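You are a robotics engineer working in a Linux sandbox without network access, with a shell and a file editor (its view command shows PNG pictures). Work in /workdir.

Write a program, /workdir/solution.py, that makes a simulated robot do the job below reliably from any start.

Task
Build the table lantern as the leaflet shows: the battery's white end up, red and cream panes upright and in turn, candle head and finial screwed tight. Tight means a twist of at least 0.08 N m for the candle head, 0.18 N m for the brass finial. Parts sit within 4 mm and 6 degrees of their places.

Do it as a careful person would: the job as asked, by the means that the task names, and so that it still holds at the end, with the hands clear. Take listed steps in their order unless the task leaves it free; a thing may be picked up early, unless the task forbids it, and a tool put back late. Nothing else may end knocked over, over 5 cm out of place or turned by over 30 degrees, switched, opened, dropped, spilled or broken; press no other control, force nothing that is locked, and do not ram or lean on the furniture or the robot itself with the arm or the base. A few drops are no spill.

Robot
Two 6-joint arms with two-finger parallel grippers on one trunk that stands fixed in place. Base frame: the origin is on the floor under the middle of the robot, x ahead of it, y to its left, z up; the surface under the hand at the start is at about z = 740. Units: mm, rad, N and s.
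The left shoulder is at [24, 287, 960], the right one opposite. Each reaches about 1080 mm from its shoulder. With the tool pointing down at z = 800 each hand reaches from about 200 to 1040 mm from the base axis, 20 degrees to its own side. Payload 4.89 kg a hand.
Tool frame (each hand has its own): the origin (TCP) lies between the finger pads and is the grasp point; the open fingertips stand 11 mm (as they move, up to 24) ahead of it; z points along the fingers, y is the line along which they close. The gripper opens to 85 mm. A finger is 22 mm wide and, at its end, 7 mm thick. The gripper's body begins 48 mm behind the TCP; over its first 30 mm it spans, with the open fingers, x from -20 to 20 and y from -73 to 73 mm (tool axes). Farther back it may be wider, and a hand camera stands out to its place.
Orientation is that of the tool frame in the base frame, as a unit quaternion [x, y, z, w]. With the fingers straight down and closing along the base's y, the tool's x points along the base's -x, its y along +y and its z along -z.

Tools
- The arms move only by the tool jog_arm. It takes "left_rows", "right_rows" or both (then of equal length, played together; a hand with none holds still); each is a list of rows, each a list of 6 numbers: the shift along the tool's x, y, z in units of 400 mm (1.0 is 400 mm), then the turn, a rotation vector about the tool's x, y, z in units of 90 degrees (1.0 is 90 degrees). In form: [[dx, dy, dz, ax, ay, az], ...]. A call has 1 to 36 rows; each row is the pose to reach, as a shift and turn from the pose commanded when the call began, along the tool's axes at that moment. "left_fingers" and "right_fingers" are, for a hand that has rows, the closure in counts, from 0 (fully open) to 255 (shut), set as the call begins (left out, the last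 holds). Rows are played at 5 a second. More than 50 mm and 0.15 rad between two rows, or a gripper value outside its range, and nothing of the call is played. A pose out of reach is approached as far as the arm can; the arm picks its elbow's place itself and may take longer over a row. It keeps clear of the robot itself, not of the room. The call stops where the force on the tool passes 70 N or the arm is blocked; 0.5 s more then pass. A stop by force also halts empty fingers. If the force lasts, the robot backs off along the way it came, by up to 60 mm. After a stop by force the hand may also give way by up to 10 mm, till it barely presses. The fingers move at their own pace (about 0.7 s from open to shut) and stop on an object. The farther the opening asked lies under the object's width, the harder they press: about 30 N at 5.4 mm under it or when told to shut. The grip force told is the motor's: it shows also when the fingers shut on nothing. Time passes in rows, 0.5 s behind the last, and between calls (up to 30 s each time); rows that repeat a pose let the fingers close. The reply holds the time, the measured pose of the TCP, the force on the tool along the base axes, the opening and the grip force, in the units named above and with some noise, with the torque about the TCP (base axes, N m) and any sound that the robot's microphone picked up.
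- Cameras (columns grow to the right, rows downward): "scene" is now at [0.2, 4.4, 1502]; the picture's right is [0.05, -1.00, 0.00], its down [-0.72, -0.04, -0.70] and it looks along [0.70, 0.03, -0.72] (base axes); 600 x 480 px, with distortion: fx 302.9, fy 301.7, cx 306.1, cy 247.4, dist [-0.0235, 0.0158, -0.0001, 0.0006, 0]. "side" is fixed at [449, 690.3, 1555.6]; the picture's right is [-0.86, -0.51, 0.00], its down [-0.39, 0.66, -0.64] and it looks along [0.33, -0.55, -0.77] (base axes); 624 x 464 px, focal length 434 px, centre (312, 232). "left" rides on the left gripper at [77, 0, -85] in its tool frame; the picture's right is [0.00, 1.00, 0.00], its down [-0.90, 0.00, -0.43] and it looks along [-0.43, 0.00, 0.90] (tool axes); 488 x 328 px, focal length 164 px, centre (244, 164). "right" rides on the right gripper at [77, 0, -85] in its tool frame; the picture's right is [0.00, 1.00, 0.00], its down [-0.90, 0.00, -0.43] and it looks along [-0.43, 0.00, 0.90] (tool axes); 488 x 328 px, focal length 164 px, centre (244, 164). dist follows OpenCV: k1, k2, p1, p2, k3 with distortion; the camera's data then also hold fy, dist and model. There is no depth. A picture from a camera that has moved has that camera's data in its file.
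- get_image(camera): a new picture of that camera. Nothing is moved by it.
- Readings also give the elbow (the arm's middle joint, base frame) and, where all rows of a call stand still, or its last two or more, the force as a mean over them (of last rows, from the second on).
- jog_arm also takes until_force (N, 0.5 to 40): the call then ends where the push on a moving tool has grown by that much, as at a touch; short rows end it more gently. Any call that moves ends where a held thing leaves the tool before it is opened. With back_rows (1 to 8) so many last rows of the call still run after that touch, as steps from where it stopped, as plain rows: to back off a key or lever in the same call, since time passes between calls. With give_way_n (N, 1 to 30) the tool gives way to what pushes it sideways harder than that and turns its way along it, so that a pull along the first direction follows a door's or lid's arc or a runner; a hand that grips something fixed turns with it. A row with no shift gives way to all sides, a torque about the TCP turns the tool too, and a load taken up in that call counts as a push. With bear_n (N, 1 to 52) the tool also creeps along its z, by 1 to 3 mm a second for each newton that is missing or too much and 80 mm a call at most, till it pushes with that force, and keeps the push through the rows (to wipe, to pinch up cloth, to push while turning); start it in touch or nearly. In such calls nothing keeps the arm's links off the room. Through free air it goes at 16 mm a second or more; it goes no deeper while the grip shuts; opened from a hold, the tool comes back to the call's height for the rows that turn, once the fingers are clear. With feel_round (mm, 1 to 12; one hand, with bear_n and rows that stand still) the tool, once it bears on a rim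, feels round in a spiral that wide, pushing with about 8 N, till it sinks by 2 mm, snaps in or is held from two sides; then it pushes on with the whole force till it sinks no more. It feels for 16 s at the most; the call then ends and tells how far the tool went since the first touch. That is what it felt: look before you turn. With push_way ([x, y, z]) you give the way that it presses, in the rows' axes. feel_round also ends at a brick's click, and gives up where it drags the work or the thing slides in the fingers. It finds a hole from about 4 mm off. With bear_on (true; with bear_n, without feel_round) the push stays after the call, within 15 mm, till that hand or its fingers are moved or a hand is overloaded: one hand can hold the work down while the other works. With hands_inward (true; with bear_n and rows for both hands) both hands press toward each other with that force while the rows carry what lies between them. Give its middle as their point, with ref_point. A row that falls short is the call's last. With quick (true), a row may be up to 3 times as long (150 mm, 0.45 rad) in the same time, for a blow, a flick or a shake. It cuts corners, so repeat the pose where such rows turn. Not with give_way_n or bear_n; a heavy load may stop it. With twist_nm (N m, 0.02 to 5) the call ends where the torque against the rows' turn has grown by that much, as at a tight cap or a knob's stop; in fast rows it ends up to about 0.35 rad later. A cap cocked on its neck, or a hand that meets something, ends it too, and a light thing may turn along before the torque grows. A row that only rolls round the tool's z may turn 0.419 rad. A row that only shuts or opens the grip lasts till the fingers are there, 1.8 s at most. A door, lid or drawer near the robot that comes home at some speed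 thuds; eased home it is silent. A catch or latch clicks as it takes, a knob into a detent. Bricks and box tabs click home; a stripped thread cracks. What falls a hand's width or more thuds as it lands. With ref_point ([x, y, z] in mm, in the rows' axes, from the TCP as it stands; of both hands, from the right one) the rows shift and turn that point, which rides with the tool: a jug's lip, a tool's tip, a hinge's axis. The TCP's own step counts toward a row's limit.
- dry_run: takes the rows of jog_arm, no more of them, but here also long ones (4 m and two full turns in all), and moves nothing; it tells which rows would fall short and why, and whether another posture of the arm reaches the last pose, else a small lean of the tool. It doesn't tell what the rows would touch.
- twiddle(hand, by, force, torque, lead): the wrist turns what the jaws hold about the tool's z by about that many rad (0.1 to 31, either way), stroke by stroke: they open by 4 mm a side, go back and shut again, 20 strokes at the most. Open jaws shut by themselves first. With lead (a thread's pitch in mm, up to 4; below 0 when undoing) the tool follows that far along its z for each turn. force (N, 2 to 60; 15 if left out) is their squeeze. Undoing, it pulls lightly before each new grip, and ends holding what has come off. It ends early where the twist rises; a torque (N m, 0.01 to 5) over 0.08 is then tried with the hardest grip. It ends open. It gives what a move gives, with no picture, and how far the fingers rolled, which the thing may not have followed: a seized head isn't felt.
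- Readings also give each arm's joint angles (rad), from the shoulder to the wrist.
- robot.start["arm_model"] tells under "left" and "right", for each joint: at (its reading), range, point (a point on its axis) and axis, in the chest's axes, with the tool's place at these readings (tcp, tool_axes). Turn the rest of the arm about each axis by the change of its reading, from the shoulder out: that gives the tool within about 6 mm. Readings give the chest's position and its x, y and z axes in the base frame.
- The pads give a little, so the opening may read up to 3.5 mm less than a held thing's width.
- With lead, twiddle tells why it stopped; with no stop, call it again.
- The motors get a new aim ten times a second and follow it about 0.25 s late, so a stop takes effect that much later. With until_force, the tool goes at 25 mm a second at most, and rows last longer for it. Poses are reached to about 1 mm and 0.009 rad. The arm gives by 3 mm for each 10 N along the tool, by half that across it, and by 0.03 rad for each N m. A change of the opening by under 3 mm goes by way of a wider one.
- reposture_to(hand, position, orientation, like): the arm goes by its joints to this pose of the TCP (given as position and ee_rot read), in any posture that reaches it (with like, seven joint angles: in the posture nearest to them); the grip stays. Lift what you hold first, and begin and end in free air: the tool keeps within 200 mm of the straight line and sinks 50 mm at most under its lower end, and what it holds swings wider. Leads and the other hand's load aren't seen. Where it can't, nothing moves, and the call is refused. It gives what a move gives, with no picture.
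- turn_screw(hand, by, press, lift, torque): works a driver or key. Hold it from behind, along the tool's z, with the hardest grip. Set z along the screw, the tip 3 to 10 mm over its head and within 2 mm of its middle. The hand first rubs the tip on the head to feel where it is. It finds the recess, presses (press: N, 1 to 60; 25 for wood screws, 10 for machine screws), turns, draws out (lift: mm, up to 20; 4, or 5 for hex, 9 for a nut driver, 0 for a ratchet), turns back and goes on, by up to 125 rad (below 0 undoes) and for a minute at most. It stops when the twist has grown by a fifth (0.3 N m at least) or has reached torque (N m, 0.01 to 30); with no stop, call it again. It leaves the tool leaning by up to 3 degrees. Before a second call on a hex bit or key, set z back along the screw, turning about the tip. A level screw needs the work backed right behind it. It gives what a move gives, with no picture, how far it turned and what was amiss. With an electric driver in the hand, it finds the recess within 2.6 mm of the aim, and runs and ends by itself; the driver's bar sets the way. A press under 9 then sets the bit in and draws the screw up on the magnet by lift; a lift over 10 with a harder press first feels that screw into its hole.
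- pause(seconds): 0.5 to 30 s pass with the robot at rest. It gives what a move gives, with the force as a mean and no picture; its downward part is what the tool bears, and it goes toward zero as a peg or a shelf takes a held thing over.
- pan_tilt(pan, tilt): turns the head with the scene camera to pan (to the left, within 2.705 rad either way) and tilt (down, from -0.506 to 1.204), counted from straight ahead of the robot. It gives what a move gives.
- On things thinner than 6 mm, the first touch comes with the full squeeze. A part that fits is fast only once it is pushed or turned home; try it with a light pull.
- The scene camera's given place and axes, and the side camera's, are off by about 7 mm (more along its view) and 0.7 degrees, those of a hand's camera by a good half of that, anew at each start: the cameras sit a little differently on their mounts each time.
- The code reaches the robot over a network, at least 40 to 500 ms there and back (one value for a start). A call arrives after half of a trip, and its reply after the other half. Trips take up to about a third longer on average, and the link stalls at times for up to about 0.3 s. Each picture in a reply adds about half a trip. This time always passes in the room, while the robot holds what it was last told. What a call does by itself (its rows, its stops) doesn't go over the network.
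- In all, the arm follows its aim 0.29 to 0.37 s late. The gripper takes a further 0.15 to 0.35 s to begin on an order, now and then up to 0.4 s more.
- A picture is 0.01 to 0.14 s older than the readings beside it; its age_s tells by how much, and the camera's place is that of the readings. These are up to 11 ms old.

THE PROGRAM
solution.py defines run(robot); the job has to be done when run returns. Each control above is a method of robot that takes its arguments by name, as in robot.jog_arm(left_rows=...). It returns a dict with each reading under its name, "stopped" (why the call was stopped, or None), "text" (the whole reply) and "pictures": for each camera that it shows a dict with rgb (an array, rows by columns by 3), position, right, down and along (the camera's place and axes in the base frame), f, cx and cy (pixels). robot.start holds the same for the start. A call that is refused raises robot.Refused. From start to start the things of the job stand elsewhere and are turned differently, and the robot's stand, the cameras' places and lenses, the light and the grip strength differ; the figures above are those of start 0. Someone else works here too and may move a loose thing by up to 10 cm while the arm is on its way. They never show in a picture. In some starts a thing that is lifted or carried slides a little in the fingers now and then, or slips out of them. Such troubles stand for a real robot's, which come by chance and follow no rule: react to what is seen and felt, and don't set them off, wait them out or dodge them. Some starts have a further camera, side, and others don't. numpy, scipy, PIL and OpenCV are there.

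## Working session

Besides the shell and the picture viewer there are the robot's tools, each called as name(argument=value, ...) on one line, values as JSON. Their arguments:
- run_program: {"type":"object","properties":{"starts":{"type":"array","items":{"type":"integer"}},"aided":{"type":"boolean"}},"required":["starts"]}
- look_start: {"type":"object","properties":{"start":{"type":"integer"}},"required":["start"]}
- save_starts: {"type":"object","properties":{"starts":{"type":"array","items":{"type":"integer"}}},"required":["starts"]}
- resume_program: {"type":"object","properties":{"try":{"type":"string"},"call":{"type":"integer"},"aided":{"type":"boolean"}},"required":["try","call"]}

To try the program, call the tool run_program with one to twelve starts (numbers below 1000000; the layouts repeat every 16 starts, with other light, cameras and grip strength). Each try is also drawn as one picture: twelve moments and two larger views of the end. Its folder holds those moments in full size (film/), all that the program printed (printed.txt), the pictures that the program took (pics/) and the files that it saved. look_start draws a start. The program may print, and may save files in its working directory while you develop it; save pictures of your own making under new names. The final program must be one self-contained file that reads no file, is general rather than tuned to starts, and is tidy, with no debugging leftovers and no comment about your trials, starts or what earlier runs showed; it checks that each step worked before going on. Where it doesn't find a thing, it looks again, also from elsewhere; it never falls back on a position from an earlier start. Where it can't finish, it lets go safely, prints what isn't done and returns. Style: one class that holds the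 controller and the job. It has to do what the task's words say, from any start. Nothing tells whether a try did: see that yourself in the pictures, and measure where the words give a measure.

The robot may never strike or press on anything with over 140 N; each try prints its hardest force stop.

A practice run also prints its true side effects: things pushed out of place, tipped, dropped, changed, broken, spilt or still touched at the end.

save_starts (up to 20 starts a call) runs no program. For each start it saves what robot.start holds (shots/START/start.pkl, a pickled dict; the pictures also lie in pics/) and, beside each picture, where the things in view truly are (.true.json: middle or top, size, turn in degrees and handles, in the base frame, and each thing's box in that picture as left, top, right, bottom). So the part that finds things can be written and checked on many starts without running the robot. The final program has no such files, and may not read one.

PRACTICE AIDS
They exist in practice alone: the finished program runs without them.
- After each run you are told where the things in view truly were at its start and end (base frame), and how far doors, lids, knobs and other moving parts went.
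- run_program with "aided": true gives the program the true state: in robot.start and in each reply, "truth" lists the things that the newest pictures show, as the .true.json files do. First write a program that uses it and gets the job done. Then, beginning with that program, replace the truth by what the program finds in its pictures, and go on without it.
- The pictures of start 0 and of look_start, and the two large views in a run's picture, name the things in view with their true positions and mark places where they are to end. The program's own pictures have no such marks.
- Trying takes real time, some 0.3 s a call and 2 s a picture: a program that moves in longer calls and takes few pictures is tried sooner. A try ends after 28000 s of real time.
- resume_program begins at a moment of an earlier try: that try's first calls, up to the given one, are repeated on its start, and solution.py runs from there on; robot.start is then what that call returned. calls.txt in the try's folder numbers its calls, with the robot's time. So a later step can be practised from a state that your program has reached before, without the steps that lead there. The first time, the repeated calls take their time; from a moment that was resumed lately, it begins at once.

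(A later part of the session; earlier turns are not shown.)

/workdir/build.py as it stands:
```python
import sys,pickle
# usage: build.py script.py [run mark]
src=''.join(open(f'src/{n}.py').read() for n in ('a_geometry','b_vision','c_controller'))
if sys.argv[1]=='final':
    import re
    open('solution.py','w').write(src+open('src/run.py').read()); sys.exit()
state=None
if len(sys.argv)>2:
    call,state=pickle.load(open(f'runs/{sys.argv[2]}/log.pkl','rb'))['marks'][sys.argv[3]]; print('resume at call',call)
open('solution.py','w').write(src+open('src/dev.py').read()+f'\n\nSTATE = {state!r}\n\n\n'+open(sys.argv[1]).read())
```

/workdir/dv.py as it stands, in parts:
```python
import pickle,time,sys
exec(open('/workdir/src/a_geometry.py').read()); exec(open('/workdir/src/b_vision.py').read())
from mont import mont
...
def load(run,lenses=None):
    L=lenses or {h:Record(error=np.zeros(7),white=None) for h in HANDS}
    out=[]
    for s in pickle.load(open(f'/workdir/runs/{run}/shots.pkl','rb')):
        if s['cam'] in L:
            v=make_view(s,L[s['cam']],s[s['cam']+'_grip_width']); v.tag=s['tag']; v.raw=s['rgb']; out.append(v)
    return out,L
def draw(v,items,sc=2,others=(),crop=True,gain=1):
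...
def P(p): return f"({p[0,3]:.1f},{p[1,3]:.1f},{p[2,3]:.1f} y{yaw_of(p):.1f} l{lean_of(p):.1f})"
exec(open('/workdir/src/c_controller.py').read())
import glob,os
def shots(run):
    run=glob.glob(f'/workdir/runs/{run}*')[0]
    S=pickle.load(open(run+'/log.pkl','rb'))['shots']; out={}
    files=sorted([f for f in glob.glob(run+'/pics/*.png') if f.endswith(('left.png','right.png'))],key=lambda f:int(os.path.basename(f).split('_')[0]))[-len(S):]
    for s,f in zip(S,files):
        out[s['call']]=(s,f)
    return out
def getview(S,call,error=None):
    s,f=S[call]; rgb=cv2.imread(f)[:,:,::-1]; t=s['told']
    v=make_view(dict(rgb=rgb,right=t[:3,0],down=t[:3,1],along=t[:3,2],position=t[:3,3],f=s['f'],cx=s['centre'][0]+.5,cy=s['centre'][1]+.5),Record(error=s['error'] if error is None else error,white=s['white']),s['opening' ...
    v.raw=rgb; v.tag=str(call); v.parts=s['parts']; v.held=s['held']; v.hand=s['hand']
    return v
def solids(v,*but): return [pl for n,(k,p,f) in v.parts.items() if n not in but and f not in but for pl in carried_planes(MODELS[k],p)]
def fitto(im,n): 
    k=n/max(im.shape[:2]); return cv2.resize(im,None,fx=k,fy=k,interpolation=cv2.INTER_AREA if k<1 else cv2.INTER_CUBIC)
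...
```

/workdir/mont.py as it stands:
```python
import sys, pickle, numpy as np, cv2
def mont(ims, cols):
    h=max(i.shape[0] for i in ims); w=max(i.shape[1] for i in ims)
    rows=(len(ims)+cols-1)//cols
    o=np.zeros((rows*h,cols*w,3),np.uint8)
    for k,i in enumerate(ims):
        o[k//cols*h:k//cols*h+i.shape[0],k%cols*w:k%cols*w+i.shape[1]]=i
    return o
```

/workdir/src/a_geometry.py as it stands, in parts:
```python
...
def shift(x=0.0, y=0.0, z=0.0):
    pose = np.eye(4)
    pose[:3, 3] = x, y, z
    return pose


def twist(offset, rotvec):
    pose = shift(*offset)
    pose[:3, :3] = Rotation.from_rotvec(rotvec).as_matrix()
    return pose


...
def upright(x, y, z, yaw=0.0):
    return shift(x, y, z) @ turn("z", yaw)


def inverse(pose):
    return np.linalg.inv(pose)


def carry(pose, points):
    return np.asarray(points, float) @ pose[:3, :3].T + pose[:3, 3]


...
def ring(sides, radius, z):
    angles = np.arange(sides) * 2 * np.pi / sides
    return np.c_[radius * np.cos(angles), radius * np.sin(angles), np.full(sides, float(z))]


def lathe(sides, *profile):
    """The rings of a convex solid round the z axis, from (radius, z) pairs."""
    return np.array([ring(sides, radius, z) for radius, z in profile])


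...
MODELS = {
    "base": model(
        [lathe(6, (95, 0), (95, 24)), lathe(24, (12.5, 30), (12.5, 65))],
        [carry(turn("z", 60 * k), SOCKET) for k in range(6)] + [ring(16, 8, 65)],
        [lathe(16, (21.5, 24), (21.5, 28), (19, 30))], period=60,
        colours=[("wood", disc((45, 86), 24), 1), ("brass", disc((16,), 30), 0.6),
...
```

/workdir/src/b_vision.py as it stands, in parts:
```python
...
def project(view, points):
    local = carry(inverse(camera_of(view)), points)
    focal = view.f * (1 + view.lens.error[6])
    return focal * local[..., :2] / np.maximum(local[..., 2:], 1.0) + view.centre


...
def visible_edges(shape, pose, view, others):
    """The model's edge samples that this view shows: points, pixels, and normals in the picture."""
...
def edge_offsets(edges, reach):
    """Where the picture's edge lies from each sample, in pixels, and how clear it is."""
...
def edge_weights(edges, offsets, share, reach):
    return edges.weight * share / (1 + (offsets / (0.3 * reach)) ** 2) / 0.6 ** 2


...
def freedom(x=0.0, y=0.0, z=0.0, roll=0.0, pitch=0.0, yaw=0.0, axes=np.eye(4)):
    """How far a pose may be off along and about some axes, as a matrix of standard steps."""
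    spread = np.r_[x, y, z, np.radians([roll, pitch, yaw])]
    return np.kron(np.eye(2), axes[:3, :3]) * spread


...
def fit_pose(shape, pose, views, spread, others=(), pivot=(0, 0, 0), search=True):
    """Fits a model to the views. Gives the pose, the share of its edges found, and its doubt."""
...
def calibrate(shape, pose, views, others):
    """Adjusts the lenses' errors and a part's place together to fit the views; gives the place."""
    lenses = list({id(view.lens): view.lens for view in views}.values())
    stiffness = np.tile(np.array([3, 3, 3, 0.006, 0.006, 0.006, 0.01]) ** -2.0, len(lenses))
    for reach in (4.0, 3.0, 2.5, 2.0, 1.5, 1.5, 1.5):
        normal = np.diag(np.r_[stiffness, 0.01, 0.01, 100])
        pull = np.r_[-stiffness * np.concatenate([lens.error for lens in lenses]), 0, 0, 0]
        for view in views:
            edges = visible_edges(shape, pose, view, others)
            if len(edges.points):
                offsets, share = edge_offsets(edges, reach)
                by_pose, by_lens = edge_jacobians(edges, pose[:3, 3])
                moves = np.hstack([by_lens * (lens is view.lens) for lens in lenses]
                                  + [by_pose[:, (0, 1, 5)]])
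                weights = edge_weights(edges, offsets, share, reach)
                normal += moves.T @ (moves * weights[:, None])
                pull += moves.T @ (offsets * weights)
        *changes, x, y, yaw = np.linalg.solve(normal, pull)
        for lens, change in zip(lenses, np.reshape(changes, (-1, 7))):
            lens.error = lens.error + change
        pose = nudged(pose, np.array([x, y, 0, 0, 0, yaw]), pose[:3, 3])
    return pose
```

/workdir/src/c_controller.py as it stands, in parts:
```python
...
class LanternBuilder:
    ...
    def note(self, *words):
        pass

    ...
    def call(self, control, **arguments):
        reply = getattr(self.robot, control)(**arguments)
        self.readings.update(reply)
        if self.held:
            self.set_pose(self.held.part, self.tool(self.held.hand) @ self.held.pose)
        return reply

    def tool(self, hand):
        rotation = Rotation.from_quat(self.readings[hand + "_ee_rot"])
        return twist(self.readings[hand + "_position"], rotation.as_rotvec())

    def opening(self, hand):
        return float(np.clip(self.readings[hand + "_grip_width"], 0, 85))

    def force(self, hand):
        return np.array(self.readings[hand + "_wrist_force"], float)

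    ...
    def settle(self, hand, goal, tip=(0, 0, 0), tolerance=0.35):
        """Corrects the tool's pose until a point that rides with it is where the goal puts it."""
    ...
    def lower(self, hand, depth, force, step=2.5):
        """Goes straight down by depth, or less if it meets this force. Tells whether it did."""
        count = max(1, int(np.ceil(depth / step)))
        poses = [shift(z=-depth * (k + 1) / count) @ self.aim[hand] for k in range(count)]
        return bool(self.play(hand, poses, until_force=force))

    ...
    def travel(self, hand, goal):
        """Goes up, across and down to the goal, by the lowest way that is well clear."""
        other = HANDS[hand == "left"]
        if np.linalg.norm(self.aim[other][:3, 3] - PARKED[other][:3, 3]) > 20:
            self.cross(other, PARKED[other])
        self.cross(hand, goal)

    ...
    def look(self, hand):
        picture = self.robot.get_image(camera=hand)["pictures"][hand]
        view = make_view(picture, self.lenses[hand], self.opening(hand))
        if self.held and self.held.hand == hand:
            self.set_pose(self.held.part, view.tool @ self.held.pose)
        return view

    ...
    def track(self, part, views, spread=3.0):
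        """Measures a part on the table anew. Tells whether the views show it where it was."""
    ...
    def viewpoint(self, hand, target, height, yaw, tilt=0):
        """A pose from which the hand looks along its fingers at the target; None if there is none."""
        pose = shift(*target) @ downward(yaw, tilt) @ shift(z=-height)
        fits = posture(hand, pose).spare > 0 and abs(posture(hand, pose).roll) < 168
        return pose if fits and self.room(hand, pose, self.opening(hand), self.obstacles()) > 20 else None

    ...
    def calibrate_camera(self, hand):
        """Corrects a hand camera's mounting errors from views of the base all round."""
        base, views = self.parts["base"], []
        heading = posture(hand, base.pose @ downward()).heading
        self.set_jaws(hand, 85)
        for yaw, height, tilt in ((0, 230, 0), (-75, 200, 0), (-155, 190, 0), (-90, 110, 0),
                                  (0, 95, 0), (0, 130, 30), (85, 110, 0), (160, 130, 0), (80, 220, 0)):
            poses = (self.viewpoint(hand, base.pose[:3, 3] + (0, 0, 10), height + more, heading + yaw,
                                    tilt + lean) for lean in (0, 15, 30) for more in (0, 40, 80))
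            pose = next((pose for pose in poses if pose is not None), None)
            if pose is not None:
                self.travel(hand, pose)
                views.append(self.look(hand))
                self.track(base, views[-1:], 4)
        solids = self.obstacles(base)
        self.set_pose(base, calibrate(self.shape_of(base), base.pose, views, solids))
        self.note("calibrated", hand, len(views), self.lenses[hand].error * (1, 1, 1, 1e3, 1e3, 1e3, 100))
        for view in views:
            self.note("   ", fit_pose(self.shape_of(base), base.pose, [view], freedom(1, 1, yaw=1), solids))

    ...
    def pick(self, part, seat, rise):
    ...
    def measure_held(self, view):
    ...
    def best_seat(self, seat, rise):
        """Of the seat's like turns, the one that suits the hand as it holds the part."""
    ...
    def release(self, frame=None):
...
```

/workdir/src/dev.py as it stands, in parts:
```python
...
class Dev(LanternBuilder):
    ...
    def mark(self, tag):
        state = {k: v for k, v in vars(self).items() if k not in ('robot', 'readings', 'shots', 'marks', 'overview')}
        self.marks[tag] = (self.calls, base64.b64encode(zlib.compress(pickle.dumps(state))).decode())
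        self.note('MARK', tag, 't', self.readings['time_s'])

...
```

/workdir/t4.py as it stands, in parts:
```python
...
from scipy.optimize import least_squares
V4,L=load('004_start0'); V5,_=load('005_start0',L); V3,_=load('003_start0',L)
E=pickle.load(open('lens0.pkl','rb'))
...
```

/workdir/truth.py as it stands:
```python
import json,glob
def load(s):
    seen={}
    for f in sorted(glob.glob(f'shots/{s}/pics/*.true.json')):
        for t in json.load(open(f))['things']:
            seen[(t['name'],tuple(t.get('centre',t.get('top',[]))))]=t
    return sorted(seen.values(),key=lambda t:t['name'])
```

run_program(starts=[0])

```text
start 0: the program ran to its end; ended at 361 s after 116 calls; force stops 0; side effects: none; picture: runs/009_start0/film.png
truly, at the start (base frame, mm): lantern base middle [824.0, 188.0, 772.0], turned 15.0 degrees; lantern post middle [831.0, 492.0, 817.0], turned 179.0 degrees; red lantern pane middle [857.0, 36.0, 808.0], turned -2.0 degrees; lantern post middle [829.0, 422.0, 817.0], turned 179.0 degrees; cream lantern pane middle [853.0, -69.0, 808.0], turned -2.0 degrees; lantern post middle [827.0, 352.0, 817.0], turned 179.0 degrees; red lantern pane middle [856.0, 1.0, 808.0], turned -2.0 degrees; lantern post middle [885.0, 491.0, 817.0], turned 179.0 degrees; cream lantern pane middle [852.0, -104.0, 808.0], turned -2.0 degrees; lantern post middle [883.0, 421.0, 817.0], turned 179.0 degrees; red lantern pane middle [855.0, -34.0, 808.0], turned -2.0 degrees; lantern post middle [881.0, 351.0, 817.0], turned 179.0 degrees; cream lantern pane middle [851.0, -139.0, 808.0], turned -2.0 degrees; blue battery middle [986.0, 448.0, 764.0], turned -65.0 degrees; frosted chimney middle [614.0, 111.0, 790.0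], turned 4.0 degrees; lantern crown middle [652.0, 408.0, 779.0], turned -94.0 degrees
truly, at the end (base frame, mm): lantern base middle [666.0, -21.0, 772.0], turned -27.0 degrees; lantern post middle [831.0, 492.0, 817.0], turned 179.0 degrees; red lantern pane middle [857.0, 36.0, 808.0], turned -2.0 degrees; lantern post middle [829.0, 422.0, 817.0], turned 179.0 degrees; cream lantern pane middle [853.0, -69.0, 808.0], turned -2.0 degrees; lantern post middle [827.0, 352.0, 817.0], turned 179.0 degrees; red lantern pane middle [856.0, 1.0, 808.0], turned -2.0 degrees; lantern post middle [885.0, 491.0, 817.0], turned 179.0 degrees; cream lantern pane middle [852.0, -104.0, 808.0], turned -2.0 degrees; lantern post middle [883.0, 421.0, 817.0], turned 179.0 degrees; red lantern pane middle [855.0, -34.0, 808.0], turned -2.0 degrees; lantern post middle [881.0, 351.0, 817.0], turned 179.0 degrees; cream lantern pane middle [851.0, -139.0, 808.0], turned -2.0 degrees; blue battery middle [986.0, 448.0, 764.0], turned -65.0 degrees; frosted chimney middle [614.0, 111.0, 790.0], turned 4.0 degrees; lantern crown middle [652.0, 408.0, 779.0], turned -94.0 degrees
26.8 l0.0) s0.94 n142 [ 1.35 -4.36]
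[77]   track base 0.93 (662.4,-23.3,740.0 y-26.6 l0.0) s0.90 n150 [-5.12  1.68]
[79]   track base 0.95 (662.7,-17.4,740.0 y-26.3 l0.0) s0.89 n154 [0.32 5.94]
[81]   track base 0.95 (662.0,-23.0,740.0 y-26.7 l0.0) s0.58 n161 [-0.67 -5.64]
[83]   track base 0.95 (668.2,-24.8,740.0 y-27.0 l0.0) s0.52 n152 [ 6.16 -1.75]
[85]   track base 0.91 (669.6,-24.5,740.0 y-26.4 l0.0) s0.75 n172 [1.39 0.2 ]
[88]   track base 0.99 (670.4,-20.2,740.0 y-26.0 l0.0) s0.56 n161 [0.77 4.37]
[90]   track base 0.96 (666.0,-16.4,740.0 y-26.6 l0.0) s0.68 n163 [-4.42  3.76]
[92]   track base 0.87 (670.9,-20.1,740.0 y-26.7 l0.0) s0.92 n147 [ 4.95 -3.65]
[92] calibrated right 9 [ 2.12 -0.39 -4.08 -4.22  5.62  1.74  0.17]
[92]     (666.0,-21.4,740.0 y-26.7 l0.0) s0.94 n141
[92]     (665.4,-20.9,740.0 y-26.9 l0.0) s0.88 n149
[92]     (666.0,-19.9,740.0 y-26.6 l0.0) s0.92 n152
[92]     (665.1,-21.1,740.0 y-27.1 l0.0) s0.86 n162
[92]     (666.1,-22.2,740.0 y-26.6 l0.0) s0.90 n152
[92]     (666.9,-21.7,740.0 y-26.7 l0.0) s0.82 n172
[92]     (667.8,-21.2,740.0 y-26.6 l0.0) s0.91 n157
[92]     (666.8,-19.6,740.0 y-26.6 l0.0) s0.92 n172
[92]     (667.2,-21.2,740.0 y-26.7 l0.0) s0.92 n145
[98]   track base 0.94 (666.1,-20.5,740.0 y-26.8 l0.0) s0.84 n141 [-1.48  0.57]
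[100]   track base 0.92 (666.3,-20.8,740.0 y-26.7 l0.0) s0.88 n150 [ 0.11 -0.36]
[102]   track base 0.88 (665.9,-20.8,740.0 y-26.5 l0.0) s0.88 n154 [-0.32  0.01]
[104]   track base 0.98 (666.0,-20.5,740.0 y-26.7 l0.0) s0.90 n162 [0.04 0.29]
[106]   track base 0.98 (666.0,-21.0,740.0 y-26.7 l0.0) s0.81 n150 [ 0.01 -0.43]
[108]   track base 0.75 (667.3,-21.5,740.0 y-26.7 l0.0) s0.82 n171 [ 1.35 -0.58]
[111]   track base 0.96 (666.0,-20.7,740.0 y-26.8 l0.0) s0.89 n163 [-1.34  0.85]
[113]   track base 0.91 (666.2,-21.2,740.0 y-26.6 l0.0) s0.90 n162 [ 0.21 -0.47]
[115]   track base 0.87 (665.9,-20.4,740.0 y-26.8 l0.0) s0.94 n146 [-0.26  0.79]
[115] calibrated left 9 [ 1.65  2.48 -0.79  3.31 -4.45 -1.74 -0.05]
[115]     (665.9,-20.6,740.0 y-27.0 l0.0) s0.85 n142
[115]     (666.1,-20.7,740.0 y-26.8 l0.0) s0.88 n151
[115]     (666.0,-20.7,740.0 y-26.7 l0.0) s0.87 n154
[115]     (666.0,-20.6,740.0 y-26.9 l0.0) s0.91 n162
[115]     (666.0,-20.9,740.0 y-26.9 l0.0) s0.83 n150
[115]     (667.3,-21.5,740.0 y-26.9 l0.0) s0.82 n172
[115]     (666.0,-20.6,740.0 y-26.9 l0.0) s0.91 n162
[115]     (666.2,-21.2,740.0 y-26.8 l0.0) s0.90 n162
[115]     (666.0,-20.6,740.0 y-27.0 l0.0) s0.94 n146
[116] MARK cal t 360.4
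```

```bash
cd /workdir && head -75 runs/009_start0/printed.txt | cut -c1-170 | grep -v candidate; cat > t7.py <<'E'
from dv import *
S=shots('009')
for cs in ([75,77,79,81,83,85,88,90,92],[98,100,102,104,106,108,111,113,115]):
    V=[getview(S,c) for c in cs]; L=Record(error=np.zeros(7),white=None)
    for v in V: v.lens=L
    pose=upright(666,-21,740,-26.8)
    for it in range(4):
        pose=calibrate(MODELS['base'],pose,V,solids(V[0],'base')); print(P(pose),L.error*(1,1,1,1e3,1e3,1e3,100))
    for v in V:
        f=fit_pose(MODELS['base'],pose,[v],freedom(1,1,yaw=1),solids(v,'base')); print('  ',P(f.pose),round(f.support,2),P(v.tool))
E
python3 t7.py
```

```text
[19]   track base 0.87 (822.5,188.1,740.0 y15.1 l0.0) s0.91 n142 [-2.02  1.58]
[21]   track base 0.99 (823.2,190.1,740.0 y14.9 l0.0) s0.89 n151 [0.65 2.02]
[23]   track base 0.98 (825.0,189.3,740.0 y15.0 l0.0) s0.88 n154 [ 1.85 -0.8 ]
[25]   track base 0.97 (824.1,190.1,740.0 y14.9 l0.0) s0.78 n159 [-0.92  0.74]
[27]   track base 0.92 (822.4,187.6,740.0 y14.9 l0.0) s0.81 n157 [-1.71 -2.46]
[29]   track base 0.99 (823.6,187.7,740.0 y15.0 l0.0) s0.75 n172 [1.14 0.14]
[32]   track base 0.9 (824.6,186.8,740.0 y15.0 l0.0) s0.81 n158 [ 0.99 -0.97]
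[34]   track base 0.94 (825.4,187.9,740.0 y15.0 l0.0) s0.85 n163 [0.86 1.12]
[36]   track base 0.92 (823.9,187.0,740.0 y15.0 l0.0) s0.87 n146 [-1.56 -0.92]
[36] calibrated left 9 [ 0.8   1.8  -0.11  0.47 -0.61 -3.59 -0.41]
[36]     (824.1,188.3,740.0 y15.5 l0.0) s0.88 n141
[36]     (824.0,188.8,740.0 y15.0 l0.0) s0.90 n151
[36]     (824.1,188.5,740.0 y15.2 l0.0) s0.88 n153
[36]     (824.0,188.5,740.0 y15.0 l0.0) s0.86 n157
[36]     (824.1,188.3,740.0 y15.1 l0.0) s0.90 n156
[36]     (824.7,188.4,740.0 y15.1 l0.0) s0.82 n172
[36]     (824.1,188.3,740.0 y15.1 l0.0) s0.87 n158
[36]     (824.1,188.2,740.0 y15.1 l0.0) s0.86 n163
[36]     (824.1,188.5,740.0 y15.5 l0.0) s0.83 n145
[38]   track chimney 0.6 (614.7,111.3,740.0 y-0.0 l0.0) s0.59 n50 [-0.37  4.91]
[40]   track candle head 0.05 (619.7,268.7,740.0 y-0.0 l0.0) s0.69 n31 [-0.31 -0.46]
[42]   track finial 1.0 (636.2,203.3,740.0 y-0.0 l0.0) s0.83 n61 [-0.04  0.97]
[44]   track battery 0.17 (987.9,448.3,740.0 y-0.0 l0.0) s0.83 n27 [-1.08  1.08]
[44] MARK found t 154.4
[44] site [665. -20. 740.] 20.243776078429935 748.0808779804494 725.275809606249
[44] plan base ('left', 0, 0, 1)
[47]   track base 0.89 (824.3,188.4,740.0 y15.2 l0.0) s0.87 n152 [ 0.17 -0.  ]
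[49]   track base 0.78 (824.0,188.6,740.0 y15.2 l0.0) s0.86 n146 [-0.26  0.27]
[58]   gripped 24.9 29.5 [ 0.7 -0.7  0.8]
[59]   lifted 24.9 [-0.3 -0.6 -6.2]
[60]   in hand (825.0,188.4,750.8 y15.1 l0.8) s0.78 n106 pinch [ 0.74 -0.02  0.52] foot [0.11 0.04 0.52] [-0.07 -0.75  0.18]
[63]   in hand (665.8,-19.1,752.9 y-26.2 l0.6) s0.82 n105 pinch [ 0.15 -0.17  0.15] foot [ 0.01 -0.04  0.15] [-0.16 -0.17 -0.  ]
[66]     < jog_arm stopped in row 7 (left hand): the force on the tool changed by as much as was asked; the commanded pose now lies on the row's line, as far along as the
[66]   put down True [665.79 -21.33 739.71] [ 0.3  0.2 -4.7]
[69]   track base 0.99 (666.2,-20.6,740.0 y-26.7 l0.0) s0.82 n140 [0.38 0.7 ]
[69] MARK site t 210.7
[75]   track base 0.88 (667.5,-25.0,740.0 y-26.8 l0.0) s0.94 n142 [ 1.35 -4.36]
[77]   track base 0.93 (662.4,-23.3,740.0 y-26.6 l0.0) s0.90 n150 [-5.12  1.68]
[79]   track base 0.95 (662.7,-17.4,740.0 y-26.3 l0.0) s0.89 n154 [0.32 5.94]
[81]   track base 0.95 (662.0,-23.0,740.0 y-26.7 l0.0) s0.58 n161 [-0.67 -5.64]
[83]   track base 0.95 (668.2,-24.8,740.0 y-27.0 l0.0) s0.52 n152 [ 6.16 -1.75]
[85]   track base 0.91 (669.6,-24.5,740.0 y-26.4 l0.0) s0.75 n172 [1.39 0.2 ]
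[88]   track base 0.99 (670.4,-20.2,740.0 y-26.0 l0.0) s0.56 n161 [0.77 4.37]
[90]   track base 0.96 (666.0,-16.4,740.0 y-26.6 l0.0) s0.68 n163 [-4.42  3.76]
[92]   track base 0.87 (670.9,-20.1,740.0 y-26.7 l0.0) s0.92 n147 [ 4.95 -3.65]
[92] calibrated right 9 [ 2.12 -0.39 -4.08 -4.22  5.62  1.74  0.17]
[92]     (666.0,-21.4,740.0 y-26.7 l0.0) s0.94 n141
[92]     (665.4,-20.9,740.0 y-26.9 l0.0) s0.88 n149
[92]     (666.0,-19.9,740.0 y-26.6 l0.0) s0.92 n152
(666.3,-20.8,740.0 y-26.4 l0.0) [ 3.58  0.34 -3.07 -2.42  4.58 -4.17  0.14]
(666.3,-20.8,740.0 y-26.3 l0.0) [ 4.06  0.47 -3.16 -2.01  2.98 -4.85  0.19]
(666.3,-20.8,740.0 y-26.3 l0.0) [ 4.05  0.47 -3.16 -2.01  3.04 -4.85  0.19]
(666.3,-20.8,740.0 y-26.3 l0.0) [ 4.05  0.47 -3.17 -2.    3.05 -4.95  0.19]
   (666.1,-20.6,740.0 y-26.3 l0.0) 0.94 (667.1,-18.7,980.4 y22.6 l180.0)
   (666.2,-20.7,740.0 y-26.3 l0.0) 0.91 (668.4,-22.4,952.7 y-52.4 l180.0)
   (666.2,-20.7,740.0 y-26.3 l0.0) 0.94 (664.4,-20.5,940.3 y-132.0 l179.9)
   (666.2,-20.9,740.0 y-26.4 l0.0) 0.9 (663.9,-15.6,862.0 y-67.4 l180.0)
   (666.3,-20.7,740.0 y-26.3 l0.0) 0.93 (663.1,-22.6,845.8 y22.6 l179.9)
   (667.1,-20.4,740.0 y-26.3 l0.0) 0.85 (610.3,-49.8,864.1 y22.7 l150.1)
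   (666.3,-21.0,740.0 y-26.2 l0.0) 0.91 (670.7,-22.8,860.3 y107.9 l179.8)
   (666.2,-20.8,740.0 y-26.3 l0.0) 0.94 (671.9,-18.9,880.7 y-177.4 l179.7)
   (666.4,-20.9,740.0 y-26.3 l0.0) 0.92 (667.8,-15.1,970.7 y102.8 l179.7)
(666.1,-20.8,740.0 y-26.8 l0.0) [ 1.54  2.36 -0.67  2.93 -4.07 -1.69 -0.12]
(666.1,-20.8,740.0 y-26.8 l0.0) [ 1.66  2.49 -0.79  3.31 -4.49 -1.81 -0.05]
(666.1,-20.8,740.0 y-26.8 l0.0) [ 1.64  2.5  -0.78  3.36 -4.41 -1.89 -0.05]
(666.1,-20.8,740.0 y-26.8 l0.0) [ 1.65  2.48 -0.77  3.3  -4.44 -1.86 -0.06]
   (665.9,-20.6,740.0 y-26.9 l0.0) 0.85 (667.0,-18.0,979.6 y-25.5 l179.6)
   (666.1,-20.7,740.0 y-26.8 l0.0) 0.88 (666.5,-17.2,948.1 y-100.7 l179.8)
   (666.0,-20.7,740.0 y-26.7 l0.0) 0.87 (665.1,-19.2,939.1 y179.5 l179.7)
   (666.0,-20.6,740.0 y-26.9 l0.0) 0.91 (666.1,-18.2,859.8 y-115.5 l179.6)
   (666.0,-20.9,740.0 y-26.9 l0.0) 0.82 (665.5,-18.4,845.0 y-25.6 l179.6)
   (667.3,-21.5,740.0 y-26.9 l0.0) 0.83 (606.5,7.0,861.7 y-25.4 l149.9)
   (666.0,-20.6,740.0 y-26.9 l0.0) 0.91 (666.4,-20.4,858.8 y59.4 l179.7)
   (666.2,-21.2,740.0 y-26.8 l0.0) 0.9 (666.0,-19.7,879.9 y134.4 l179.6)
   (666.0,-20.6,740.0 y-27.0 l0.0) 0.94 (665.5,-19.1,969.6 y54.5 l179.7)
```

```bash
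cd /workdir && cat > t8.py <<'E'
from dv import *
from scipy.optimize import least_squares
S=shots('009')
L=Record(error=np.array([1.2,2.3,-.3,.003,-.003,-.002,-.002]),white=None)
V4,_=load('004_start0',{'left':L})
G=[([getview(S,c) for c in (19,21,23,25,27,29,32,34,36)],upright(824.1,188.4,740,15.1)),([getview(S,c) for c in (98,100,102,104,106,108,111,113,115)],upright(666.1,-20.8,740,-26.8)),([v for v in V4 if v.tag.startswith('cal')],upright(824.1,188.4,740,15.1))]
D=[]
for g,(V,pose) in enumerate(G):
    for v in V:
        v.lens=L
        f=fit_pose(MODELS['base'],pose,[v],freedom(1,1,.5,yaw=1))
        e=visible_edges(MODELS['base'],f.pose,v,[]); off,sh=edge_offsets(e,1.5)
        w=np.sqrt(edge_weights(e,off,sh,1.5))
        loc=carry(inverse(f.pose),e.points)
        out=np.sign(((e.pixels-project(v,carry(f.pose,np.c_[0*loc[:,:2],loc[:,2]])))*e.normals).sum(1))
        D.append((g%2,v,loc,e.pixels+e.normals*off[:,None],e.normals,w,out))
names='tx ty tz rx ry rz f z asp k1 R H low bias'.split()
def res(p,use,split=False):
    q=dict(zip(names,np.zeros(20))); q.update(zip(use,p[6:])); R=[]
    for g,v,loc,px,n,w,out in D:
        pose=G[g][1]@upright(p[3*g],p[3*g+1],q['z'],p[3*g+2]); loc=loc.copy(); r=np.hypot(*loc[:,:2].T)
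        plate=(loc[:,2]<24.1)
        rim=(np.max([loc[:,:2]@[np.cos(a),np.sin(a)] for a in np.radians(np.arange(30,390,60))],0)>82)
        loc[rim,:2]*=1+q['R']/95; low=rim&(loc[:,2]<.1); loc[plate,2]*=1+q['H']/24; loc[low,2]+=q['low']
        c=carry(inverse(v.told@twist([q['tx'],q['ty'],q['tz']],np.array([q['rx'],q['ry'],q['rz']])/1e3)),carry(pose,loc))
        u=c[:,:2]/c[:,2:]; u=u*(1+q['k1']/100*(u**2).sum(1,keepdims=True))*[1,1+q['asp']/100]
        R.append((((v.f*(1+q['f']/100)*u+v.centre-px)*n).sum(1)+q['bias']*out*rim)*w)
    return R if split else np.concatenate(R)
for extra in ([],['z'],['asp'],['k1'],['R'],['H'],['low'],['bias'],['R','H','low','bias'],['z','asp','k1','R','H','low','bias']):
    use=names[:7]+extra
    r=least_squares(res,np.zeros(6+len(use)),args=(use,),loss='soft_l1',f_scale=.4)
    print(round(r.cost,1),dict(zip(use,r.x[6:].round(2).tolist())),r.x[:6])
E
python3 t8.py
```

```text
350.9 {'tx': 1.3, 'ty': 2.33, 'tz': -0.24, 'rx': 2.87, 'ry': -2.89, 'rz': -2.62, 'f': -0.38} [ 0.07  0.01 -0.03  0.    0.01  0.02]
324.8 {'tx': 1.33, 'ty': 3.09, 'tz': -1.76, 'rx': 2.76, 'ry': -3.04, 'rz': -2.46, 'f': -0.35, 'z': 1.66} [ 0.02  0.04 -0.04 -0.03  0.02  0.  ]
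348.5 {'tx': 1.29, 'ty': 2.27, 'tz': -0.25, 'rx': 2.67, 'ry': -2.83, 'rz': -2.65, 'f': -0.45, 'asp': 0.16} [ 0.06  0.01 -0.03  0.01  0.01  0.02]
343.1 {'tx': 1.29, 'ty': 2.4, 'tz': -1.46, 'rx': 3.42, 'ry': -2.82, 'rz': -2.73, 'f': -0.23, 'k1': 2.37} [ 0.07  0.01 -0.02 -0.    0.02  0.02]
350.4 {'tx': 1.3, 'ty': 2.37, 'tz': -0.19, 'rx': 3.05, 'ry': -2.88, 'rz': -2.63, 'f': -0.32, 'R': -0.08} [ 0.07  0.01 -0.03  0.    0.01  0.02]
346.0 {'tx': 1.3, 'ty': 2.28, 'tz': -0.34, 'rx': 1.96, 'ry': -2.9, 'rz': -2.72, 'f': -0.53, 'H': 0.48} [ 0.06  0.01 -0.03 -0.01  0.01  0.02]
324.8 {'tx': 1.32, 'ty': 2.35, 'tz': -0.25, 'rx': 2.82, 'ry': -3.01, 'rz': -2.45, 'f': -0.35, 'low': 2.77} [ 0.05  0.02 -0.04 -0.02  0.01  0.01]
350.2 {'tx': 1.3, 'ty': 2.4, 'tz': -0.37, 'rx': 3.2, 'ry': -2.88, 'rz': -2.63, 'f': -0.23, 'bias': -0.06} [ 0.07  0.01 -0.03  0.    0.01  0.02]
320.5 {'tx': 1.33, 'ty': 2.36, 'tz': -0.53, 'rx': 2.35, 'ry': -3.0, 'rz': -2.57, 'f': -0.31, 'R': 0.03, 'H': 0.44, 'low': 2.66, 'bias': -0.07} [ 0.04  0.03 -0.04 -0.03  0.01  0.02]
303.5 {'tx': 1.31, 'ty': 2.81, 'tz': -2.19, 'rx': 3.38, 'ry': -2.91, 'rz': -2.66, 'f': -0.18, 'z': 0.79, 'asp': 0.18, 'k1': 2.38, 'R': -0.12, 'H': 0.22, 'low': 2.01, 'bias': -0.04} [ 0.02  0.04 -0.03 -0.04  0.03  0.02]
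```

```bash
cd /workdir && python3 - <<'E'
a=open('src/a_geometry.py').read()
a=a.replace('[lathe(6, (95, 0), (95, 24)), lathe(24, (12.5, 30), (12.5, 65))]','[lathe(6, (95, 2.7), (95, 24)), lathe(24, (12.5, 30), (12.5, 64.7))]').replace('[ring(16, 8, 65)]','[ring(16, 7.9, 64.7)]')
open('src/a_geometry.py','w').write(a)
b=open('src/b_vision.py').read()
b=b.replace('for reach in (4.0, 3.0, 2.5, 2.0, 1.5, 1.5, 1.5):','for reach in (7, 6, 5, 4, 4, 3, 3, 2.5, 2, 2, 1.5, 1.5, 1.5):')
open('src/b_vision.py','w').write(b)
c=open('src/c_controller.py').read()
c=c.replace('''        for yaw, height, tilt in ((0, 230, 0), (-75, 200, 0), (-155, 190, 0), (-90, 110, 0),
                                  (0, 95, 0), (0, 130, 30), (85, 110, 0), (160, 130, 0), (80, 220, 0)):''','''        for yaw, height, tilt in ((0, 230, 0), (-75, 200, 0), (-155, 190, 0), (-90, 110, 0), (-50, 120, 30),
                                  (0, 95, 0), (50, 120, 30), (85, 110, 0), (160, 130, 0), (80, 220, 0)):''')
open('src/c_controller.py','w').write(c)
E
cat > s2.py <<'E'
def rel(b, part):
    return P(inverse(b.parts['base'].pose) @ part.pose)
def hover(b, part, local, entry):
    base = b.parts['base']; rise = entry - local[2, 3]
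    b.pick(part, base.pose @ local, rise + 12)
    hand = b.held.hand
    local = inverse(base.pose) @ b.best_seat(base.pose @ local, rise + 12)
    goal = lambda up: shift(z=rise + up) @ base.pose @ local @ inverse(b.held.pose)
    b.travel(hand, goal(12))
    v = b.look(hand); b.track(base, [v], 2); b.measure_held(v)
    b.settle(hand, goal(3), b.held.pose[:3, 3])
    v = b.look(hand); b.track(base, [v], 1); b.measure_held(v)
    b.settle(hand, goal(2), b.held.pose[:3, 3])
    b.note('hover', part.kind, P(inverse(local) @ inverse(base.pose) @ part.pose), b.force(hand))
    return hand, local
def down(b, hand, part, local, depth, force):
    t = b.lower(hand, depth, force, step=2)
    b.note('down', part.kind, t, rel(b, part), P(inverse(local) @ inverse(b.parts['base'].pose) @ part.pose), b.force(hand), b.readings[hand + '_moment'], b.opening(hand))
def script(b):
    base = b.parts['base']
    b.calibrate_camera('right'); b.calibrate_camera('left'); b.mark('cal')
    part = b.parts['battery']
    hand, local = hover(b, part, shift(z=28), 65)
    b.mark('battery hover')
    down(b, hand, part, local, 3 + 34, 5)
    b.look(hand)
    b.release(base)
    b.look(hand)
    b.travel(hand, b.viewpoint(hand, carry(base.pose, (0, 0, 60)), 70, 0, 50)); b.look(hand)
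    b.mark('battery')
    part = b.parts['candle head']
    hand, local = hover(b, part, shift(z=55), 80)
    b.mark('candle hover')
    down(b, hand, part, local, 45, 5)
    b.look(hand)
    b.mark('candle down')
    for k in range(3):
        b.call('twiddle', hand=hand, by=12, force=15, torque=0.15, lead=1.5)
        b.note('tw', rel(b, part), b.force(hand), b.opening(hand))
        b.look(hand)
E
python3 build.py s2.py 009_start0 cal
```

```text
resume at call 116
```

resume_program(try="009_start0", call=116)

```text
start 0: the program ran to its end; ended at 770 s after 129 calls; force stops 0; side effects: none; picture: runs/010_start0/film.png
truly, at the start (base frame, mm): lantern base middle [824.0, 188.0, 772.0], turned 15.0 degrees; lantern post middle [831.0, 492.0, 817.0], turned 179.0 degrees; red lantern pane middle [857.0, 36.0, 808.0], turned -2.0 degrees; lantern post middle [829.0, 422.0, 817.0], turned 179.0 degrees; cream lantern pane middle [853.0, -69.0, 808.0], turned -2.0 degrees; lantern post middle [827.0, 352.0, 817.0], turned 179.0 degrees; red lantern pane middle [856.0, 1.0, 808.0], turned -2.0 degrees; lantern post middle [885.0, 491.0, 817.0], turned 179.0 degrees; cream lantern pane middle [852.0, -104.0, 808.0], turned -2.0 degrees; lantern post middle [883.0, 421.0, 817.0], turned 179.0 degrees; red lantern pane middle [855.0, -34.0, 808.0], turned -2.0 degrees; lantern post middle [881.0, 351.0, 817.0], turned 179.0 degrees; cream lantern pane middle [851.0, -139.0, 808.0], turned -2.0 degrees; blue battery middle [986.0, 448.0, 764.0], turned -65.0 degrees; frosted chimney middle [614.0, 111.0, 790.0], turned 4.0 degrees; lantern crown middle [652.0, 408.0, 779.0], turned -94.0 degrees
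truly, at the end (base frame, mm): lantern base middle [665.0, -22.0, 772.0], turned -33.0 degrees; lantern post middle [831.0, 492.0, 817.0], turned 179.0 degrees; red lantern pane middle [857.0, 36.0, 808.0], turned -2.0 degrees; lantern post middle [829.0, 422.0, 817.0], turned 179.0 degrees; cream lantern pane middle [853.0, -69.0, 808.0], turned -2.0 degrees; lantern post middle [827.0, 352.0, 817.0], turned 179.0 degrees; red lantern pane middle [856.0, 1.0, 808.0], turned -2.0 degrees; lantern post middle [885.0, 491.0, 817.0], turned 179.0 degrees; cream lantern pane middle [852.0, -104.0, 808.0], turned -2.0 degrees; lantern post middle [883.0, 421.0, 817.0], turned 179.0 degrees; red lantern pane middle [855.0, -34.0, 808.0], turned -2.0 degrees; lantern post middle [881.0, 351.0, 817.0], turned 179.0 degrees; cream lantern pane middle [851.0, -139.0, 808.0], turned -2.0 degrees; blue battery middle [665.0, -22.0, 797.0], turned -43.0 degrees; frosted chimney middle [614.0, 111.0, 790.0], turned 4.0 degrees; lantern crown middle [652.0, 408.0, 779.0], turned -94.0 degrees
7 -0.21  1.05] [0.1  0.79 0.  ]
[199]   track base 0.84 (666.3,-21.0,740.0 y-26.7 l0.0) s0.84 n160 [ 0.04 -0.17]
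[199]   in hand (665.4,-20.3,805.9 y33.4 l0.6) s0.92 n27 pinch [ 1.07 -0.05  1.35] foot [ 1.39 -0.08  1.16] [ 0.04  0.44 -0.  ]
[200] hover battery (-0.3,-0.0,38.4 y0.1 l0.2) [0.1 0.3 0.9]
[200] MARK battery hover t 589.8
[201] down battery False (0.5,-0.9,33.5 y60.0 l0.2) (-0.6,-0.9,5.5 y-0.0 l0.2) [-0.5  0.9  3.7] [0.03, 0.03, -0.02] 14.0
[207] MARK battery t 607.0
[207] plan candle head ('left', 0, 45, 2)
[211]   track candle head 0.12 (619.3,268.9,740.0 y-0.0 l0.0) s0.72 n31 [-0.46  0.19]
[213]   track candle head -0.09 (619.1,268.8,740.0 y-0.0 l0.0) s0.77 n36 [-0.16 -0.09]
[222]   gripped 33.7 29.6 [ 0.2  0.5 -0.4]
[223]   lifted 33.7 [-0.3  0.3 -0.5]
[224]   in hand (620.3,268.8,750.1 y0.1 l0.1) s0.81 n20 pinch [-0.49  0.16  0.55] foot [-0.53  0.16  0.55] [ 0.01 -0.09 -0.  ]
[226]   track base 0.78 (666.6,-20.8,740.0 y-26.7 l0.0) s0.83 n112 [0.24 0.19]
[226]   in hand (666.0,-20.5,833.3 y-71.3 l0.4) s0.82 n20 pinch [ 0.1  -0.06  0.09] foot [ 0.28 -0.08  0.08] [0.05 0.41 0.  ]
[230]   track base 0.77 (666.6,-20.9,740.0 y-26.6 l0.0) s0.84 n106 [-0.02 -0.05]
[230]   in hand (666.6,-20.5,823.4 y-71.8 l0.4) s0.91 n20 pinch [-0.13  0.02  0.05] foot [-0.18 -0.    0.05] [ 0.04 -0.12  0.  ]
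[237] hover candle head (-0.4,-0.3,26.0 y-0.2 l0.1) [-0.3 -0.6  0.5]
[237] MARK candle hover t 668.3
[238]     < jog_arm stopped in row 14 (left hand): the force on the tool changed by as much as was asked; the commanded pose now lies on the row's line, as far along as the tool got | stopped in row 14 (left hand): the force on the tool changed by as much as was asked; the commanded pose now lies on the row's line, as far along as the tool got
[238] down candle head True (0.3,-1.0,58.3 y-45.2 l0.1) (0.9,-0.5,3.3 y-0.2 l0.1) [1.3 0.1 0.4] [0.0, -0.02, 0.0] 33.7
[239] MARK candle down t 672.0
[240]     < twiddle None | fingers rolled: 12.008 | strokes: 5
[240] tw (-1.5,-1.3,55.0 y167.6 l0.4) [ 0.2  0.  -0.3] 50.5
[242]     < twiddle the twist at the wrist rose to the torque asked for | fingers rolled: 3.63 | strokes: 4 | stopped: the twist at the wrist rose to the torque asked for
[242] tw (-0.1,-1.7,54.2 y-52.6 l0.3) [ 0.2  0.  -1.2] 50.5
[244]     < twiddle the twist at the wrist rose to the torque asked for | fingers rolled: 0.017 | strokes: 2 | stopped: the twist at the wrist rose to the torque asked for
[244] tw (-0.1,-1.7,54.5 y-63.1 l0.3) [0.  0.5 0.1] 50.3
```

```bash
cd /workdir && grep -v "track base\|candidate" runs/010_start0/printed.txt | cut -c1-170 | head -50; cat > sv.py <<'E'
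# sv.py run calls... : montage of logged pictures with model overlay
from dv import *
S=shots(sys.argv[1]); ims=[]; args=sys.argv[2:]
names=[a for a in args if not a.lstrip('-').replace('.','').isdigit()]; calls=[int(a) for a in args if a.isdigit()]
for c in calls:
    v=getview(S,c)
    items=[(k,p) for n,(k,p,f) in v.parts.items() if n in names or k in names]
    if v.held and 'held' in names: items.append((v.parts[v.held[0]][0],v.tool@v.held[2]))
    im=draw(v,items,3,crop='crop' in names,gain=1.6 if 'gain' in names else 1)
    if 'mid' in names: im=im[3*40:3*300,3*114:3*374].copy(); cv2.putText(im,str(c),(3,24),0,.9,(0,255,255),2)
    ims.append(fitto(im,700 if len(calls)<=2 else 500 if len(calls)<=6 else 380))
cv2.imwrite('v/a.png',mont(ims,2 if len(calls)<=2 else 3 if len(calls)<=6 else 4))
E
python3 sv.py 010 199 202 207 230 239 245 mid
```

```text
[142] calibrated right 10 [ 4.67  0.59 -2.88 -1.67  0.14 -1.7   0.12]
[142]     (666.3,-21.1,740.0 y-26.4 l0.0) s0.95 n141
[142]     (666.7,-20.9,740.0 y-26.4 l0.0) s0.92 n150
[142]     (666.5,-21.2,740.0 y-26.4 l0.0) s0.93 n152
[142]     (666.6,-21.0,740.0 y-26.4 l0.0) s0.91 n162
[142]     (666.5,-21.2,740.0 y-26.3 l0.0) s0.88 n169
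[142]     (666.8,-21.3,740.0 y-26.4 l0.0) s0.92 n155
[142]     (666.5,-20.9,740.0 y-26.4 l0.0) s0.85 n171
[142]     (666.5,-21.2,740.0 y-26.3 l0.0) s0.90 n158
[142]     (666.7,-21.1,740.0 y-26.4 l0.0) s0.93 n163
[142]     (666.7,-21.1,740.0 y-26.4 l0.0) s0.94 n146
[168] calibrated left 10 [ 1.43  2.39 -0.85  2.67 -3.21 -2.03  0.01]
[168]     (666.4,-21.0,740.0 y-26.7 l0.0) s0.84 n141
[168]     (666.6,-21.2,740.0 y-26.5 l0.0) s0.89 n150
[168]     (666.4,-21.0,740.0 y-26.5 l0.0) s0.88 n153
[168]     (666.4,-21.2,740.0 y-26.6 l0.0) s0.89 n161
[168]     (666.6,-21.3,740.0 y-26.5 l0.0) s0.84 n130
[168]     (666.4,-21.1,740.0 y-26.6 l0.0) s0.84 n149
[168]     (666.7,-21.2,740.0 y-26.7 l0.0) s0.84 n170
[168]     (666.3,-21.1,740.0 y-26.7 l0.0) s0.91 n164
[168]     (666.6,-21.3,740.0 y-26.6 l0.0) s0.90 n162
[168]     (666.4,-21.2,740.0 y-26.8 l0.0) s0.94 n146
[168] MARK cal t 519.5
[168] plan battery ('left', 30, 300, 58)
[172]   track battery 0.42 (987.4,447.2,740.0 y-0.0 l0.0) s0.95 n36 [-0.49 -1.08]
[174]   track battery 1.0 (987.3,446.6,740.0 y-0.0 l0.0) s0.92 n44 [-0.05 -0.6 ]
[188]   gripped 14.0 30.1 [ 0.6 -0.5  0.6]
[189]   lifted 14.0 [0.  0.3 0.7]
[190]   in hand (987.3,447.0,752.6 y-0.2 l0.1) s0.90 n24 pinch [-0.58 -0.03 -0.49] foot [-0.73 -0.06 -0.4 ] [ 0.04 -0.21 -0.  ]
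[193]   in hand (666.5,-20.4,816.0 y33.4 l0.5) s0.68 n27 pinch [ 1.09 -0.14  1.39] foot [ 1.67 -0.21  1.05] [0.1  0.79 0.  ]
[199]   in hand (665.4,-20.3,805.9 y33.4 l0.6) s0.92 n27 pinch [ 1.07 -0.05  1.35] foot [ 1.39 -0.08  1.16] [ 0.04  0.44 -0.  ]
[200] hover battery (-0.3,-0.0,38.4 y0.1 l0.2) [0.1 0.3 0.9]
[200] MARK battery hover t 589.8
[201] down battery False (0.5,-0.9,33.5 y60.0 l0.2) (-0.6,-0.9,5.5 y-0.0 l0.2) [-0.5  0.9  3.7] [0.03, 0.03, -0.02] 14.0
[207] MARK battery t 607.0
[207] plan candle head ('left', 0, 45, 2)
[211]   track candle head 0.12 (619.3,268.9,740.0 y-0.0 l0.0) s0.72 n31 [-0.46  0.19]
[213]   track candle head -0.09 (619.1,268.8,740.0 y-0.0 l0.0) s0.77 n36 [-0.16 -0.09]
[222]   gripped 33.7 29.6 [ 0.2  0.5 -0.4]
[223]   lifted 33.7 [-0.3  0.3 -0.5]
[224]   in hand (620.3,268.8,750.1 y0.1 l0.1) s0.81 n20 pinch [-0.49  0.16  0.55] foot [-0.53  0.16  0.55] [ 0.01 -0.09 -0.  ]
[226]   in hand (666.0,-20.5,833.3 y-71.3 l0.4) s0.82 n20 pinch [ 0.1  -0.06  0.09] foot [ 0.28 -0.08  0.08] [0.05 0.41 0.  ]
[230]   in hand (666.6,-20.5,823.4 y-71.8 l0.4) s0.91 n20 pinch [-0.13  0.02  0.05] foot [-0.18 -0.    0.05] [ 0.04 -0.12  0.  ]
[237] hover candle head (-0.4,-0.3,26.0 y-0.2 l0.1) [-0.3 -0.6  0.5]
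[237] MARK candle hover t 668.3
[238]     < jog_arm stopped in row 14 (left hand): the force on the tool changed by as much as was asked; the commanded pose now lies on the row's line, as far along as t
[238] down candle head True (0.3,-1.0,58.3 y-45.2 l0.1) (0.9,-0.5,3.3 y-0.2 l0.1) [1.3 0.1 0.4] [0.0, -0.02, 0.0] 33.7
[239] MARK candle down t 672.0
[240]     < twiddle None | fingers rolled: 12.008 | strokes: 5
[240] tw (-1.5,-1.3,55.0 y167.6 l0.4) [ 0.2  0.  -0.3] 50.5
```

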